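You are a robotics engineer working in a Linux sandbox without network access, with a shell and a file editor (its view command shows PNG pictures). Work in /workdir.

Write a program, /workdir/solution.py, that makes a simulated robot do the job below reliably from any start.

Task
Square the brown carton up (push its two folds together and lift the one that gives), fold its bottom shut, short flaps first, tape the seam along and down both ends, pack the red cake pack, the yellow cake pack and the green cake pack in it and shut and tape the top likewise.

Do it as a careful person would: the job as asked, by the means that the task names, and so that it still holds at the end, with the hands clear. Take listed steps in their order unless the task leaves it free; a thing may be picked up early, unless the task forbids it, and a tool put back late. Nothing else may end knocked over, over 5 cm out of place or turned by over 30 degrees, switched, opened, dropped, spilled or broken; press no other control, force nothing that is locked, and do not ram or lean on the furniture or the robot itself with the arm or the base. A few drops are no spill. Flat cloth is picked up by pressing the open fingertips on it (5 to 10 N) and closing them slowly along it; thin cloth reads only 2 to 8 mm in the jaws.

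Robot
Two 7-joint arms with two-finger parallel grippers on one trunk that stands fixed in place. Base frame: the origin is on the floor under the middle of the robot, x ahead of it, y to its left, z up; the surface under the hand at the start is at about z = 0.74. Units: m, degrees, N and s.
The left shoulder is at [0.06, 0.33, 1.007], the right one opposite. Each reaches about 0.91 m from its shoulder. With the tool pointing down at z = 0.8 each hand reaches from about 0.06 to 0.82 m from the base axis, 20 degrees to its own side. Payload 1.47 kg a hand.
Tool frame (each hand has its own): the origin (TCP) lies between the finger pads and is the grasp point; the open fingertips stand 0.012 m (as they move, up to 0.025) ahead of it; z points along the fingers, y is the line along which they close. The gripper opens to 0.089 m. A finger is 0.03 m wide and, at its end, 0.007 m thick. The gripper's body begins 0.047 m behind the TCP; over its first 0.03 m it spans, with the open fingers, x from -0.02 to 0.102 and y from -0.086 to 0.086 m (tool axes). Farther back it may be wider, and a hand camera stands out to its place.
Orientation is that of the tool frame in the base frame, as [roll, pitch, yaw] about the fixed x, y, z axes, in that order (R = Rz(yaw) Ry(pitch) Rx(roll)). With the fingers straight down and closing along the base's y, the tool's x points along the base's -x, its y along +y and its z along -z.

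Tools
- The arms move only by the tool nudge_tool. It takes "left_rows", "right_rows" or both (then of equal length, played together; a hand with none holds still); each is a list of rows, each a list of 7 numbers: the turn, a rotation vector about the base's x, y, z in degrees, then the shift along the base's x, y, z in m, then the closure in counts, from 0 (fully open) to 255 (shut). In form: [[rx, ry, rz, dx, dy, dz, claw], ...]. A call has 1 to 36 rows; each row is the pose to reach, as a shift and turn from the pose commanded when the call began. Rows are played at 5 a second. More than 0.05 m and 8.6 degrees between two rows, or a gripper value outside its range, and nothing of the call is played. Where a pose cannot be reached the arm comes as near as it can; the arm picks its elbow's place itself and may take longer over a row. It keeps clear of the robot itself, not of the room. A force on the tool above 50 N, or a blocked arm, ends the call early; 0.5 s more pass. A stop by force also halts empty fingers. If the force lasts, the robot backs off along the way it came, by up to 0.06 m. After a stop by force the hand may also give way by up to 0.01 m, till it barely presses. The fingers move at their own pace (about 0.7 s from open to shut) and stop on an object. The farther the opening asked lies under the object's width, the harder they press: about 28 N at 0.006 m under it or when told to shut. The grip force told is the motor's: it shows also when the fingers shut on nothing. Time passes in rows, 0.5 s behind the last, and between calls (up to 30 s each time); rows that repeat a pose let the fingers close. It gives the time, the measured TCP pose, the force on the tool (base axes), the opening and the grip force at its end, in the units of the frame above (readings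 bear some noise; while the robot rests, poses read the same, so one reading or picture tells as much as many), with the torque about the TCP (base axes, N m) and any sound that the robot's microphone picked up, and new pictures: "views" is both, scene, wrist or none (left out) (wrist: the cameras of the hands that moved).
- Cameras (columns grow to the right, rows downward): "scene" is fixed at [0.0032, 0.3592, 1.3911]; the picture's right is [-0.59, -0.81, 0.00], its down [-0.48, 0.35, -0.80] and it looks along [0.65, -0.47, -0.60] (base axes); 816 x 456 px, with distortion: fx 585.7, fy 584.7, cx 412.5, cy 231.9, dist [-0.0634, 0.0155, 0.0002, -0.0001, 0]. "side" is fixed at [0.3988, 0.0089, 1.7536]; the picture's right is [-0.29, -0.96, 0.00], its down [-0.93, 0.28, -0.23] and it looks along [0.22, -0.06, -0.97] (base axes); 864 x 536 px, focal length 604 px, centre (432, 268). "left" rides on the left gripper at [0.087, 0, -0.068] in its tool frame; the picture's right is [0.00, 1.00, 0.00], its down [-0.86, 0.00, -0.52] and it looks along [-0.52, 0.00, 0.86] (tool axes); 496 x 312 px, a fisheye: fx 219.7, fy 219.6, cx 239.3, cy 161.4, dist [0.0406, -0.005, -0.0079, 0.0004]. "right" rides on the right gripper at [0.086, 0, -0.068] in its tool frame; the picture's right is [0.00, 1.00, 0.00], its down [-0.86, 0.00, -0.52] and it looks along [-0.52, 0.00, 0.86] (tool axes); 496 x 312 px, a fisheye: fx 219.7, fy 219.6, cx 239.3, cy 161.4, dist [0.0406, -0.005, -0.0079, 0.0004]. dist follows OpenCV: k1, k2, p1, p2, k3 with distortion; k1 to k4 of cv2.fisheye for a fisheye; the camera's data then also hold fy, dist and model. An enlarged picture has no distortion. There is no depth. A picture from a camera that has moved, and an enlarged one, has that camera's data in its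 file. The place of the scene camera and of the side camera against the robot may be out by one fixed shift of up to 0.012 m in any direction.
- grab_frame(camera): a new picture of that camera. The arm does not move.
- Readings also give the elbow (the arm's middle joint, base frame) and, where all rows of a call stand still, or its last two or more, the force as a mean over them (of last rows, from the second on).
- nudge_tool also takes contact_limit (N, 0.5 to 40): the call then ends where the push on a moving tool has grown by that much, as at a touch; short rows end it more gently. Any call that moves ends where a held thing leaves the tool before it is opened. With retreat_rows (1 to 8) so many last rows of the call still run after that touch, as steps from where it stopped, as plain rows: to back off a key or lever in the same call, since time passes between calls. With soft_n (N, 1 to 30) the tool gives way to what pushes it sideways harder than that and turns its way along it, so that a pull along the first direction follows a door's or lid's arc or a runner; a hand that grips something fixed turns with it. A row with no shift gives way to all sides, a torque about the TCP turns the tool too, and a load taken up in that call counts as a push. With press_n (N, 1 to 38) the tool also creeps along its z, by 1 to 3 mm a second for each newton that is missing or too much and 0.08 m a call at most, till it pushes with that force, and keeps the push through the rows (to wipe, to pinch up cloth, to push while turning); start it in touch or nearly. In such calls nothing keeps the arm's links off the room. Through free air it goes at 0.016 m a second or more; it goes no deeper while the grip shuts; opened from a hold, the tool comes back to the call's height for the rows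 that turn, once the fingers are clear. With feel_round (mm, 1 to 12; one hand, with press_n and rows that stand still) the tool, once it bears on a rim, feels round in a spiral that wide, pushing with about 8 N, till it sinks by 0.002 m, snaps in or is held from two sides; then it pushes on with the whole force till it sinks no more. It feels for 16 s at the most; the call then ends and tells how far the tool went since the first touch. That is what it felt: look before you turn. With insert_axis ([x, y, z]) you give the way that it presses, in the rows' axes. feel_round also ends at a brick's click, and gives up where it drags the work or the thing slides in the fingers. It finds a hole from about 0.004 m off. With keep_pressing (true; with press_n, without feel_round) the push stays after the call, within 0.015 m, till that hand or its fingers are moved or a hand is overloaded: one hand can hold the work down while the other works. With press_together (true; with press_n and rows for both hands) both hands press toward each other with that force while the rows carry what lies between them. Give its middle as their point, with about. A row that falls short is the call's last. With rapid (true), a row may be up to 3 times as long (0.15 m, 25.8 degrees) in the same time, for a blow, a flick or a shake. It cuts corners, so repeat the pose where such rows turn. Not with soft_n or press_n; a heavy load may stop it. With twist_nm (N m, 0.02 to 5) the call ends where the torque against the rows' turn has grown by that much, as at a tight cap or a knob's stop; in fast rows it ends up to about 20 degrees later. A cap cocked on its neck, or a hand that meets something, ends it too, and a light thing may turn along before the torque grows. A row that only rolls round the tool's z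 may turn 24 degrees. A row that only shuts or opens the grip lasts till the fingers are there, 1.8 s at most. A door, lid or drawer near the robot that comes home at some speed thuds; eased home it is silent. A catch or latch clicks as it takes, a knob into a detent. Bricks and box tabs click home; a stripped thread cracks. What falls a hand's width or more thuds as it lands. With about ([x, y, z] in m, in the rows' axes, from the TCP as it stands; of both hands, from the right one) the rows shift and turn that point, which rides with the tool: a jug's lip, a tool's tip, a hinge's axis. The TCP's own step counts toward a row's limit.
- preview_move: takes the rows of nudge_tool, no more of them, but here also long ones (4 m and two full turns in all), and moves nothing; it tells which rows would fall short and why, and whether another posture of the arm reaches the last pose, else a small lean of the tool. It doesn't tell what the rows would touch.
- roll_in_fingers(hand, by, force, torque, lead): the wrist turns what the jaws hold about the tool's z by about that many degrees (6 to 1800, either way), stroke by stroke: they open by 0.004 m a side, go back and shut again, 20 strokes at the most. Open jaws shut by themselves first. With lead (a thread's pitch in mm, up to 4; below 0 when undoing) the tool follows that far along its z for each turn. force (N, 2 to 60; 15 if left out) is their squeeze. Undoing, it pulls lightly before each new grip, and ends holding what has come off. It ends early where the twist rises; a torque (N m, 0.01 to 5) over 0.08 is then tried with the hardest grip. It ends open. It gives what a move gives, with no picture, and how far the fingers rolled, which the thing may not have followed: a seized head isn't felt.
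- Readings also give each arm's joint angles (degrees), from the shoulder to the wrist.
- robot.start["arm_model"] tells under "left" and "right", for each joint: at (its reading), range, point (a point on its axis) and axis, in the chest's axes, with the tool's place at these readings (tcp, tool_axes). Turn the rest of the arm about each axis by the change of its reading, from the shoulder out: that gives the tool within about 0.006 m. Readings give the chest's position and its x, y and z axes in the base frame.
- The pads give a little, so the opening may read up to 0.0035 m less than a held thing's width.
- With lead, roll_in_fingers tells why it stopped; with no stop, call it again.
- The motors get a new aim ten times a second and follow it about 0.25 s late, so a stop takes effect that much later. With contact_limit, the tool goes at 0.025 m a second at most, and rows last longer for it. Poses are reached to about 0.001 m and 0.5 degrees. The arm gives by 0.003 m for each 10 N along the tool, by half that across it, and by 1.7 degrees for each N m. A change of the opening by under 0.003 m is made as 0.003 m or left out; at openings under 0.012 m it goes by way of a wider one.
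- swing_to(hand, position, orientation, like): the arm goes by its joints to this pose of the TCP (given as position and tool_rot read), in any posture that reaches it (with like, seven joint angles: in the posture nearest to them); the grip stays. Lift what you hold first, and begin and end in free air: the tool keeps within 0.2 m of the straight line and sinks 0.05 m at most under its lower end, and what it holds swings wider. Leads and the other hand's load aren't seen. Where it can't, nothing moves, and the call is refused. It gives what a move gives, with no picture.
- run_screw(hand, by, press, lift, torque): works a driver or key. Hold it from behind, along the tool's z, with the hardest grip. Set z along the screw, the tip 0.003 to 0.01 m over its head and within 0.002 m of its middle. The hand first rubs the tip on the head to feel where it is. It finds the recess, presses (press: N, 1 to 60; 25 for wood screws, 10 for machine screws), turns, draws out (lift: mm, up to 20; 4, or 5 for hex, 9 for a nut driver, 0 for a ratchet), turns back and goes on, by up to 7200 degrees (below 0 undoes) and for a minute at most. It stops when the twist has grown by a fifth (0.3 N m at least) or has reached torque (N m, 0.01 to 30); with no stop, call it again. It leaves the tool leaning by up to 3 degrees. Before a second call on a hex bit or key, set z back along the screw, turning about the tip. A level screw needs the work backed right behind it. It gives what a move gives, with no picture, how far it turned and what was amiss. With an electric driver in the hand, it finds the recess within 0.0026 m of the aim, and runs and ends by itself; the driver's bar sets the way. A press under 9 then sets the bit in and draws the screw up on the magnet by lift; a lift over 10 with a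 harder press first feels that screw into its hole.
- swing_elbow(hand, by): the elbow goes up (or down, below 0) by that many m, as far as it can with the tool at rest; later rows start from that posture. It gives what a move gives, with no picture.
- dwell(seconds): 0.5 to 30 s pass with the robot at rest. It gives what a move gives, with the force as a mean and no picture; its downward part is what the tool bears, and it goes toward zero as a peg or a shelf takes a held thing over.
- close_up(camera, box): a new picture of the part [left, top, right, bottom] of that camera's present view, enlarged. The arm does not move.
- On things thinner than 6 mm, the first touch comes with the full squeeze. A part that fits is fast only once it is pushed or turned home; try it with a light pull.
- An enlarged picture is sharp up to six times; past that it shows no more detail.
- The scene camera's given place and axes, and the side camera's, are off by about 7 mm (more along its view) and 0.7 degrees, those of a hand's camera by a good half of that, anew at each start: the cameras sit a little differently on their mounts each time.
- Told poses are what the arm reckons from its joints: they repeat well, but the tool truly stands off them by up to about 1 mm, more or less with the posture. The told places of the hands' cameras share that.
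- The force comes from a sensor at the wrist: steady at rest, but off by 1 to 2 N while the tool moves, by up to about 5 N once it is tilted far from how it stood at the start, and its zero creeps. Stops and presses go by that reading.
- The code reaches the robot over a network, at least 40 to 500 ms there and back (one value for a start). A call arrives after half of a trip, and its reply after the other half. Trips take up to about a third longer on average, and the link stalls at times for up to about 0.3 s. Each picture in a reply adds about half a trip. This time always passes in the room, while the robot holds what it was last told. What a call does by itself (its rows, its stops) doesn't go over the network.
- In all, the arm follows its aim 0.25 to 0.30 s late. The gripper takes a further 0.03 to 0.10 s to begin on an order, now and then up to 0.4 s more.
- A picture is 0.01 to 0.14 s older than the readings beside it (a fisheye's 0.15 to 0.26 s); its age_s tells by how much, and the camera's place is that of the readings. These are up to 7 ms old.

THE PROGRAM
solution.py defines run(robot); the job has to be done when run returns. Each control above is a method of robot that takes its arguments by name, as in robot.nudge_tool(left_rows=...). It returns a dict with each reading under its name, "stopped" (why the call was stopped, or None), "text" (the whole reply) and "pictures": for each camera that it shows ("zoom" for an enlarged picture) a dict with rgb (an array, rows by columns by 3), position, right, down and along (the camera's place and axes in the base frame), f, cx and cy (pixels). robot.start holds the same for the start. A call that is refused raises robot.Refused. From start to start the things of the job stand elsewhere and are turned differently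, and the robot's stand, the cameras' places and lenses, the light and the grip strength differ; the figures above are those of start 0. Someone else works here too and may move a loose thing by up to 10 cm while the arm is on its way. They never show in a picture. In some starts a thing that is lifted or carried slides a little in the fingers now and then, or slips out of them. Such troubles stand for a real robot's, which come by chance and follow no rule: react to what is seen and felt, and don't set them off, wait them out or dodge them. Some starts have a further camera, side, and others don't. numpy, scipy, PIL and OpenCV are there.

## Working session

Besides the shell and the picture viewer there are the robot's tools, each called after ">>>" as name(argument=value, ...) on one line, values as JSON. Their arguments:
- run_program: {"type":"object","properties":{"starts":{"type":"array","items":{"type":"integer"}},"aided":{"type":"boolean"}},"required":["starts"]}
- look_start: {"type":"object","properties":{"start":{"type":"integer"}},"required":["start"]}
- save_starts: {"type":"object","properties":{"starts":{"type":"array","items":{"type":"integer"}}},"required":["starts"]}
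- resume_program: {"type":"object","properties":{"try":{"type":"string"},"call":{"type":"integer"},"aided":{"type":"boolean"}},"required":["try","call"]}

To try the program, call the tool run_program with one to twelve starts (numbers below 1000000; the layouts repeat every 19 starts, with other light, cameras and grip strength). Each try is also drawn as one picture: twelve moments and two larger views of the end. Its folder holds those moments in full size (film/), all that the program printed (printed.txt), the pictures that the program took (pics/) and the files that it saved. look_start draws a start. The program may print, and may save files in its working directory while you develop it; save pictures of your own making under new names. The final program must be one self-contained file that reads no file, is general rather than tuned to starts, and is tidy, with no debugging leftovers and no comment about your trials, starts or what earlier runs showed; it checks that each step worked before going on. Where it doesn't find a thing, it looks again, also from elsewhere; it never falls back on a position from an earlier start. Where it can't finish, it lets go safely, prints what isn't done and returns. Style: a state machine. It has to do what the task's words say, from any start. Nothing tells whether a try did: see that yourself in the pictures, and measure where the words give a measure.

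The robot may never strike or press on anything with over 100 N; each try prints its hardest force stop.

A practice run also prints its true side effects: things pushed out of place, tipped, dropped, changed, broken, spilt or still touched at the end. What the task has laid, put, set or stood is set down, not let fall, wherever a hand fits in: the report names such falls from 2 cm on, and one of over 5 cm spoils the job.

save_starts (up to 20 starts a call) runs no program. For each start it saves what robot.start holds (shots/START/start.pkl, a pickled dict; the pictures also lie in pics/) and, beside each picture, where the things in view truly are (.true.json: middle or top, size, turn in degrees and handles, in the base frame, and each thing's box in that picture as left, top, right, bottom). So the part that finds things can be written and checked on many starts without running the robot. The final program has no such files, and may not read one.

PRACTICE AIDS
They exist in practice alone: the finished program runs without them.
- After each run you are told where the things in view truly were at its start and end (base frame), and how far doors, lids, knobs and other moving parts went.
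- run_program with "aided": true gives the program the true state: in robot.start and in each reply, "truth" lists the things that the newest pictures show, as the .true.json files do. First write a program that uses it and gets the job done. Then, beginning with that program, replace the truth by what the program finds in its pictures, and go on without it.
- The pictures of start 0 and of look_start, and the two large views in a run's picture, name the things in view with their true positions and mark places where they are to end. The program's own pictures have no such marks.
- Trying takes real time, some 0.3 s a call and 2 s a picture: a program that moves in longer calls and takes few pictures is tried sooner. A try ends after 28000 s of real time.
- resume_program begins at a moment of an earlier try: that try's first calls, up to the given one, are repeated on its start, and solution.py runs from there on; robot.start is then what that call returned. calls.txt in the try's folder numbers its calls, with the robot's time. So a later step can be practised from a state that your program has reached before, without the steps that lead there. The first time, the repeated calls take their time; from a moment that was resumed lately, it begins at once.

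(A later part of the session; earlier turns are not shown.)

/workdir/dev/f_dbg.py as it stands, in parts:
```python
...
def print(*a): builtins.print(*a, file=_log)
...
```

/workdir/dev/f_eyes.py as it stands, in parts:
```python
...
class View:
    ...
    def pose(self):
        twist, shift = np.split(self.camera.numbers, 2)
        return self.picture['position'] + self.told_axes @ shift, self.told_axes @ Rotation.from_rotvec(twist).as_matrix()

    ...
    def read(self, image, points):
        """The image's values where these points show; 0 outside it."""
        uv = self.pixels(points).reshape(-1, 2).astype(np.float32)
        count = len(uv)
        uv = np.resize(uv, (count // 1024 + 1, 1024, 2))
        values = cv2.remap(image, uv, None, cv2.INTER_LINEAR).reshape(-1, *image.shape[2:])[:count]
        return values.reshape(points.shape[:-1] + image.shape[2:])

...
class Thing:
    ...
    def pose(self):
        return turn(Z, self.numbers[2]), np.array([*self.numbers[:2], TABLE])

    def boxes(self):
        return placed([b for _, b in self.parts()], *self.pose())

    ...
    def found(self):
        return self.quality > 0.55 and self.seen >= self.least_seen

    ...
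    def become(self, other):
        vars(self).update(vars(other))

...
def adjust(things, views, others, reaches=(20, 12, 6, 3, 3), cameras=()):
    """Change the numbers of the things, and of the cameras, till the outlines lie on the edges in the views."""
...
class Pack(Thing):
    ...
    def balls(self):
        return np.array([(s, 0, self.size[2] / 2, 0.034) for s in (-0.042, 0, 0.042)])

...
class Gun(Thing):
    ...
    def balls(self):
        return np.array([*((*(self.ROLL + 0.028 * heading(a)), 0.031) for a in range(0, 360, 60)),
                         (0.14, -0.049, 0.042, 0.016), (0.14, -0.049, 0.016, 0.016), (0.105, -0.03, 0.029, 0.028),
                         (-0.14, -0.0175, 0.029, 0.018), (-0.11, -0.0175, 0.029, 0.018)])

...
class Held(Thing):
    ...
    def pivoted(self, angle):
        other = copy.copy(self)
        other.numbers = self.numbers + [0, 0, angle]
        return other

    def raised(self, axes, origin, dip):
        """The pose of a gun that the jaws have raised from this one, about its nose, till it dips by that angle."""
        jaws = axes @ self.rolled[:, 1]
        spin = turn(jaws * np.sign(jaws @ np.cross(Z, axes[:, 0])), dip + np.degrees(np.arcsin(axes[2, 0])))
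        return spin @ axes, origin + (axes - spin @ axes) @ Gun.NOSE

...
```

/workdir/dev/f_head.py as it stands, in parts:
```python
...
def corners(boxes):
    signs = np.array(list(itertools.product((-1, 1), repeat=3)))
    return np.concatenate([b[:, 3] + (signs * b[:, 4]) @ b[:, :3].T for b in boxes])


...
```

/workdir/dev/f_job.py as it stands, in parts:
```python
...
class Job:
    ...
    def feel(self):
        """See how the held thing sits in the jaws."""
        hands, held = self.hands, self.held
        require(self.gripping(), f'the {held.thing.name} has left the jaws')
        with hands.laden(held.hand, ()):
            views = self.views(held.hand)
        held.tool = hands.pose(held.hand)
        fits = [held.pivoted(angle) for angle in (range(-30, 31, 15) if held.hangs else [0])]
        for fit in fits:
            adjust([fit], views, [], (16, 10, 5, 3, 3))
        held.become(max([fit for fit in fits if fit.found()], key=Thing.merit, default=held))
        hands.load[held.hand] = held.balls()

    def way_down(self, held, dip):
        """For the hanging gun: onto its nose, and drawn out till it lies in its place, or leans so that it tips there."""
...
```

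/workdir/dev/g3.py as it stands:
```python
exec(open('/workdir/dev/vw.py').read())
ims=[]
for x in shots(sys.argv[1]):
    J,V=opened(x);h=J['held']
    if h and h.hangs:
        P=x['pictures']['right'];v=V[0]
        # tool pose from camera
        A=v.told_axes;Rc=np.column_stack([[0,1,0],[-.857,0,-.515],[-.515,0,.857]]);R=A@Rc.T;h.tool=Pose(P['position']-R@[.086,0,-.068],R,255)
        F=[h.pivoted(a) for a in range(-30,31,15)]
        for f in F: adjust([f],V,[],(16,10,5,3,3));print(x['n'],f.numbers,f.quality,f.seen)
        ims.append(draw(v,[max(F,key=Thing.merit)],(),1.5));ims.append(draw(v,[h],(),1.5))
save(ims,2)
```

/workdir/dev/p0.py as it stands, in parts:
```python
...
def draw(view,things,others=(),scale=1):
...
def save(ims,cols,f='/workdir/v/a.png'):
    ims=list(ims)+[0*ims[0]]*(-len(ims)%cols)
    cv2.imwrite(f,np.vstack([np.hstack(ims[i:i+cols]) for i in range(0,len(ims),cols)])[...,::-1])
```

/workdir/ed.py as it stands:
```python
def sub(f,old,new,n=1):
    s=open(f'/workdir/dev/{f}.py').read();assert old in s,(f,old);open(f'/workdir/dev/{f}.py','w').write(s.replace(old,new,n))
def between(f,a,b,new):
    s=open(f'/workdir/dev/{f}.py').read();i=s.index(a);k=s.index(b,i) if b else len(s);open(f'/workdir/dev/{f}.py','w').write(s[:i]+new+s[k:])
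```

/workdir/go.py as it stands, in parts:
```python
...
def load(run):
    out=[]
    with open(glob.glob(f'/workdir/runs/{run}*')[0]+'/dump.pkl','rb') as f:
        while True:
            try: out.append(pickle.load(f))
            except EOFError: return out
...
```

```bash
cd /workdir && python3 - <<'E'
from ed import *
between('f_job',"        held.tool = hands.pose(held.hand)\n        fits","        hands.load[held.hand] = held.balls()\n\n    def way_down","""        held.tool = hands.pose(held.hand)
        if held.hangs:
            fit = max((held.pivoted(angle) for angle in range(-45, 46, 3)), key=lambda fit: fit.roll_shown(*views))
        else:
            adjust([fit := held.pivoted(0)], views, [], (16, 10, 5, 3, 3))
        if fit.roll_shown(*views) > 0.3 if held.hangs else fit.found():
            held.become(fit)
""")
sub('f_eyes',"    def raised(self, axes","""    def roll_shown(self, view):
        return view.read(view.kinds['tape'], corners(self.boxes()[self.kinds == 'tape'])).mean()

    def raised(self, axes""")
s=open('dev/g3.py').read();i=s.index("        F=[");k=s.index('save(')
open('dev/g3.py','w').write(s[:i]+"""        F=[h.pivoted(a) for a in range(-45,46,3)];sc=np.array([f.roll_shown(v) for f in F]);f=F[sc.argmax()];print(x['n'],h.numbers,f.numbers,(sc*100).astype(int))
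        ims.append(draw(v,[f],(),1))
save(ims,3)
""")
E
python3 dev/g3.py 049
```

```text
{'right': 262} [ 0.     0.    68.258] [ 0.     0.    59.258] [ 0  0  0  0  0  0  3  6 12 18 22 28 40 32 27 17 30 26 20 15 15 12  7  0  0  0  0  0  0  0  0]
{'right': 269} [ 0.     0.    68.258] [ 0.     0.    71.258] [ 0  0  0  0  0  0  3 10 17 19 24 29 40 38 32 27 42 35 23 18 17 16 14  7  3  0  0  0  0  0  0]
```

```bash
cd /workdir && python3 - <<'E'
from ed import *
sub('f_eyes',"        return view.read(view.kinds['tape'], corners(self.boxes()[self.kinds == 'tape'])).mean()\n","""        \"\"\"How much of the gun's roll shows in its colours.\"\"\"
        rim = corners(self.boxes()[self.kinds == 'tape'])
        points = rim.mean(0) + np.array([0.3, 0.6, 0.85])[:, None, None] * (rim - rim.mean(0))
        return view.read(np.maximum(view.kinds['tape'], view.kinds['blue']), points).mean()
""")
E
python3 dev/g3.py 049
```

```text
{'right': 262} [ 0.     0.    68.258] [ 0.     0.    65.258] [39 43 41 39 40 39 40 43 51 48 55 47 50 55 57 48 52 50 39 21  9  5  1  3  0  0  0  0  0  0  0]
{'right': 269} [ 0.     0.    68.258] [ 0.     0.    62.258] [52 50 50 48 46 45 46 50 60 67 75 75 77 82 81 80 64 59 43 31 13 11  3  4  1  0  0  0  0  0  0]
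```

```bash
cd /workdir && ls && wc -l dev/f_*.py
```

```text
__pycache__
cam.py
dev
ed.py
go.py
last.sh
lg.sh
lg2.sh
mk.sh
mont.py
ov.sh
pics
runs
shots
solution.py
start0
v
    91 dev/f_arm.py
   131 dev/f_dbg.py
   560 dev/f_eyes.py
   333 dev/f_hands.py
   142 dev/f_head.py
   997 dev/f_job.py
  2254 total
```

```bash
cd /workdir && cat go.py && cat dev/f_dbg.py && cat ov.sh lg.sh lg2.sh ed.py mk.sh
```

```text
#!/usr/bin/env python3
"""go.py [RUN:STATE[:k]] [-sSTATE[:skip]]  -> solution.py with the shim; prints the call to resume from"""
import sys,glob,pickle,zlib,base64,os,py_compile
def load(run):
    out=[]
    with open(glob.glob(f'/workdir/runs/{run}*')[0]+'/dump.pkl','rb') as f:
        while True:
            try: out.append(pickle.load(f))
            except EOFError: return out
if __name__=='__main__':
    s=''.join(open(f'/workdir/dev/f_{f}.py').read() for f in 'head eyes arm hands job dbg'.split());stop={}
    for a in sys.argv[1:]:
        if a.startswith('-s'): n,*k=a[2:].split(':');stop[n]=int(k[0]) if k else 0
        elif a.startswith('-x'): s+=open(f'/workdir/dev/{a[2:]}.py').read()
        else:
            run,state,*k=a.split(':');d=[x for x in load(run) if x['kind']=='state' and x['state']==state][int(k[0]) if k else 0]
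            if len(k)>1: d['state']=k[1]
            s+='SNAP=%r\n'%base64.b64encode(zlib.compress(pickle.dumps(d)));print('resume',os.path.basename(glob.glob(f'/workdir/runs/{run}*')[0]),'call',d['n'])
    open('/workdir/solution.py','w').write(s+f'STOP={stop}\n');py_compile.compile('/workdir/solution.py',doraise=True)


# ======== practice shim
import sys, builtins, pickle, base64, zlib, time, traceback
np.set_printoptions(precision=3, suppress=True, linewidth=200)
_log = open('log.txt', 'w', buffering=1)
_dump = open('dump.pkl', 'wb')
def print(*a): builtins.print(*a, file=_log)
def plain(o):
    if isinstance(o, (Thing, Camera)): return ('@', type(o).__name__, {k: plain(v) for k, v in o.__dict__.items() if k not in ('marks', 'kinds')})
    if isinstance(o, Pose): return ('@', 'Pose', tuple(o))
    if type(o) is dict: return {k: plain(v) for k, v in o.items()}
    if type(o) is list: return [plain(v) for v in o]
    return o
def unplain(o):
    if type(o) is tuple and len(o) == 3 and isinstance(o[0], str) and o[0] == '@':
        if o[1] == 'Pose': return Pose(*o[2])
        c = globals()[o[1]]; x = c.__new__(c); d = unplain(o[2]); x.__dict__.update(d)
        if isinstance(x, Held) and 'side' not in d: x.side, x.rolled, x.hangs, x.width = 1, EYE, False, 2 * x.thing.parts()[0][1][1, 4]
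        if isinstance(x, Gun):
            if len(d['numbers']) == 3: d['numbers'] = np.array([*d['numbers'], 0, 0, 0])
            Gun.__init__(x, *d['numbers'][:3]); x.__dict__.update(d)
        elif isinstance(x, Thing): Thing.__init__(x, *d['numbers']); x.__dict__.update(d)
        if isinstance(x, Held): x.marks = x.thing.marks
        return x
    if type(o) is dict: return {k: unplain(v) for k, v in o.items()}
    if type(o) is list: return [unplain(v) for v in o]
    return o
def true_carton(T):
    T = {n.replace('brown carton ', ''): t for n, t in T.items() if 'carton' in n and 'leaf' not in n}
    ang = lambda n: np.radians(T[n]['now'])
    th = [ang(n) for n in ('left wall', 'right wall') if n in T] + [np.pi - ang(n) for n in ('back wall',) if n in T]
    if not th: return ''
    th = th[0]; d = .08 * np.array([np.cos(th), 0, np.sin(th)])
    M = {'brown carton': -d - .0015 * Z, 'back wall': d + .0015 * Z, 'left wall': -.1065 * X, 'right wall': .1065 * X}
    for w, c, n, hy in (('front', M['brown carton'], Z, .0457), ('back', M['back wall'], -Z, .0457), ('left', M['left wall'], np.cross(Y, d / .08), .0417), ('right', M['right wall'], -np.cross(Y, d / .08), .0417)):
        for e, s in (('bottom', -1), ('top', 1)):
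            k = f'{w} {e} flap'
            if k in T: M[k] = c + s * hy * Y + .0407 * (s * Y * np.cos(ang(k)) + n * np.sin(ang(k)))
    ks = [k for k in M if k in T]
    if len(ks) < 3: return ''
    A = np.array([M[k] for k in ks]); B = np.array([T[k]['centre'] for k in ks])
    R = Rotation.align_vectors(B - B.mean(0), A - A.mean(0))[0].as_matrix(); C = B.mean(0) - R @ A.mean(0)
    O = C - R @ (d * X)
    return 'C%s O%s yaw %.1f up %s tilt %.1f th %.1f ' % (C, O[:2], bearing(R[:, 0]), R[2].round(0), np.degrees(np.arccos(min(1, np.abs(R[2]).max()))), np.degrees(th)) + ' '.join(''.join(x[0] for x in n.split()[:2]) + '=%.0f' % T[n]['now'] for n in sorted(T) if 'flap' in n and abs(T[n]['now']) > .5)
class Spy:
    def __init__(s, robot, n): s.r, s.n, s.start, s.Refused, s.truth, s.t = robot, n, dict(robot.start), robot.Refused, {}, 0
    def __getattr__(s, name):
        def call(**k):
            try: r = getattr(s.r, name)(**k)
            except s.Refused as e:
                print(f'      refused {name} {k.get("hand")}: {str(e)[:150]}'); raise
            s.n += 1; s.t = r.get('time_s', s.t)
            s.truth.update({t['name']: t for t in r.get('truth') or []})
            extra = ' '.join(f'{a}={str(v)[:160]}' for a, v in r.items() if v and (a in ('stopped', 'heard') or 'short' in a))
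            if name == 'nudge_tool' or extra:
                print(f'      [{s.n}] {name[:5]} t={s.t:.0f}', *(f"{h[0].upper()}{np.array(r[h + '_position'])} F{np.round(r[h + '_force'], 1)} w{r[h + '_width']:.4f} g{r[h + '_finger_force']:.0f}" for h in HANDS if h + '_rows' in k or k.get('hand') == h), extra)
            if name == 'grab_frame': s.pic[k['camera']] = s.n
            return r
        return call
    pic = {}
class Halt(Exception): pass
def tell(t): return f'{getattr(t, "colour", type(t).__name__)}{t.numbers.round(4) if len(t.numbers) < 4 else t.numbers[:2].round(4)}{"" if len(t.numbers) < 4 else t.numbers[2:].round(3 if isinstance(t, Gun) else 1)} q{t.quality:.2f}/{t.seen}'
def snapshot(job):
    return plain({k: v for k, v in job.__dict__.items() if k != 'hands' and not callable(v)}), plain({k: getattr(job.hands, k) for k in ('aim', 'load')})
def run(robot):
    snap = pickle.loads(zlib.decompress(base64.b64decode(SNAP))) if 'SNAP' in globals() else None
    spy = Spy(robot, snap['n'] if snap else 0)
    if snap: spy.start.update(snap['model'])
    model = {k: spy.start[k] for k in ('arm_model', 'chest axes', 'chest position')}
    job = Job(spy); stops = dict(globals().get('STOP', {}))
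    if snap:
        job.__dict__.update(unplain(snap['job'][0])); job.hands.__dict__.update(unplain(snap['job'][1]))
        job.hands.table = job.table
        same = {t.name: t for t in (job.carton, job.gun, *job.packs)}
        if job.held: job.held.thing = same[job.held.thing.name]
        if job.slipped: job.slipped = same[job.slipped.name]
    def put(**k): pickle.dump(k, _dump); _dump.flush()
    def state(name):
        f = getattr(job, name)
        def g():
            print(f'== {name} call {spy.n} t={spy.t:.0f} cpu={time.process_time():.0f}')
            put(kind='state', state=name, n=spy.n, model=model, job=snapshot(job))
            if name in stops:
                stops[name] -= 1
                if stops[name] < 0: raise Halt
            return f()
        setattr(job, name, g)
    for name in STATES: state(name)
    views, sight, plan, pair, feel = job.views, job.sight, job.hands.plan, job.hands.pair, job.feel
    def v(*h):
        spy.truth = {}; V = views(*h)
        put(kind='views', n={x: spy.pic[x] for x in h}, balls=np.vstack([job.hands.balls(x) for x in HANDS]), job=snapshot(job), truth=spy.truth, pictures={x: {k: a for k, a in w.picture.items() if k != 'rgb'} for x, w in zip(h, V)})
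        if spy.truth: print('   true', [spy.pic[x] for x in h], true_carton(spy.truth), *(f"{n.split()[0]}{t['centre']}{t['yaw']:.0f}" + (f"/{t['tilt']}" if t.get('tilt') else '') for n, t in spy.truth.items() if 'pack' in n or 'gun' in n))
        return V
    def u(V, thing, *a, **k):
        r = sight(V, thing, *a, **k)
        if thing is job.carton or r.found() or sys._getframe(1).f_code.co_name != 'notice': print('   fit', tell(r))
        return r
    def fl():
        feel(); print('   feel', job.held.numbers.round(4), f'q{job.held.quality:.2f}/{job.held.seen}')
    job.feel = fl
    fetch = job.fetch_gun
    def fg():
        print('   fallen', tell(job.gun)); return fetch()
    job.fetch_gun = fg
    if 'EXTRA' in globals(): EXTRA(job, spy)
    def show(h, w):
        if len(w.poses) > 1: print('    plan', h, w.option, w.margins.round(1), w.postures[0].round(0))
    def p(h, *a, **k):
        w = plan(h, *a, **k); show(h, w); return w
    def pr(*a):
        c = pair(*a)
        for h in c: show(h, c[h])
        return c
    swing = job.hands.swing
    def sw(h, q, *a, **k):
        H = job.hands; q0 = H.joints(h); t0 = spy.t; B = H.arms[h].balls(np.linspace(q0, q, 30), H.aim[h].claw, H.load[h])
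        gaps = (distance(B[..., :3], job.room()) - B[..., 3]).min(), ball_gap(B, H.balls(OTHER[h])).min()
        try: swing(h, q, *a, **k)
        finally:
            off = np.abs(H.joints(h) - q).max()
            if off > 3 or min(gaps) < .015 or 'SWINGS' in globals(): print(f'      [{spy.n}] swing {h} {q0.round(0)} -> {q.round(0)} {spy.t - t0:.1f}s gaps {gaps[0]:.3f} {gaps[1]:.3f}', f'GOT {H.joints(h).round(0)}' * int(off > 3))
    job.hands.swing = sw
    job.views, job.sight, job.hands.plan, job.hands.pair = v, u, p, pr
    try: job.run(*([snap['state']] if snap else []))
    except Halt: pass
    except Exception: print(traceback.format_exc()[-1500:])
    print(f'== end call {spy.n} t={spy.t:.0f} cpu={time.process_time():.0f}', *map(tell, [*job.loose(), job.leaflet]), *(c.numbers for c in job.cameras.values()), dict(job.count))
    put(kind='state', state='end', n=spy.n, model=model, job=snapshot(job))
STATES = 'survey make_room bring_carton square true_up turn_over fold_short fold_long take_gun tape return_gun check_tape spread_flaps check_packs push_pack pack recover take_stock find_gun fetch_gun find_pack'.split()
#!/bin/bash
# ov.sh RUN : overview of states and troubles for each start
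for d in /workdir/runs/$1*; do echo "--- $(basename $d)"; python3 - $d/log.txt <<'P'
import sys,re
out=''
for l in open(sys.argv[1]):
    m=re.match(r'== (\w+) call (\d+) t=(\d+) cpu=(\d+)',l)
    if m: out+=(f' {m[1]}@{m[2]}' if m[1]!='end' else f' END t={m[3]} cpu={m[4]}')
    elif l.startswith('taped'):
        if '0' in l: out+=' '+l.strip().replace(' ','')
    elif not l.startswith(' '): out+='\n  !! '+l.strip()[:200]+'\n'
for a,b in (('survey','sv'),('make_room','mr'),('bring_carton','bc'),('square','sq'),('true_up','tu'),('turn_over','to'),('fold_short','fs'),('fold_long','fl'),('take_gun','tg'),('return_gun','rg'),('check_tape','ct'),('spread_flaps','sf'),('check_packs','cp'),('push_pack','pp'),('take_stock','ts')): out=out.replace(' '+a+'@',' '+b)
print(out.replace('@',''))
P
done
#!/bin/bash
# lg.sh RUN [from-regex] : compact log
d=$(ls -d /workdir/runs/$1*); sed -n "/${2:-==}/,\$p" $d/log.txt | sed 's/O\[[^]]*\] yaw/yaw/; s/up \[[^]]*\] //; s/  */ /g; s/\[ /[/g; s/ \]/]/g; s/nudge //; s/stopped=stopped in row/STOP row/; s/the force on the tool changed by as much as was asked/touch/; s/; the commanded pose.*//'
#!/bin/bash
# lg2.sh RUN [from-regex] : very compact log (no fits of other things, truth only when changed)
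./lg.sh "$@" | python3 -c "
import sys,re
last=''
for l in sys.stdin:
    l=l.rstrip()
    if l.startswith(' true'):
        k=re.sub(r'^ true \[[^]]*\]','',l);k=re.sub(r' (blue|bb=90|fb=90|lb=90|rb=90)\S*( -?[\d.]+,? ?-?[\d.]+\]\S*)?','',k).replace('0.','.').replace(', ',' ')
        if k!=last: print(' T'+k)
        last=k
    elif 'swing' in l and not re.search(r'gaps (0.00|0.01|-)|gaps \S+ (0.00|0.01|-)',l): pass
    else: print(l.replace('0.','.') if l.startswith(' [') or l.startswith(' fit') else l)
"
def sub(f,old,new,n=1):
    s=open(f'/workdir/dev/{f}.py').read();assert old in s,(f,old);open(f'/workdir/dev/{f}.py','w').write(s.replace(old,new,n))
def between(f,a,b,new):
    s=open(f'/workdir/dev/{f}.py').read();i=s.index(a);k=s.index(b,i) if b else len(s);open(f'/workdir/dev/{f}.py','w').write(s[:i]+new+s[k:])
#!/bin/bash
cd /workdir; cat $(for f in "$@"; do echo dev/$f.py; done) > solution.py; python3 -m py_compile solution.py
```

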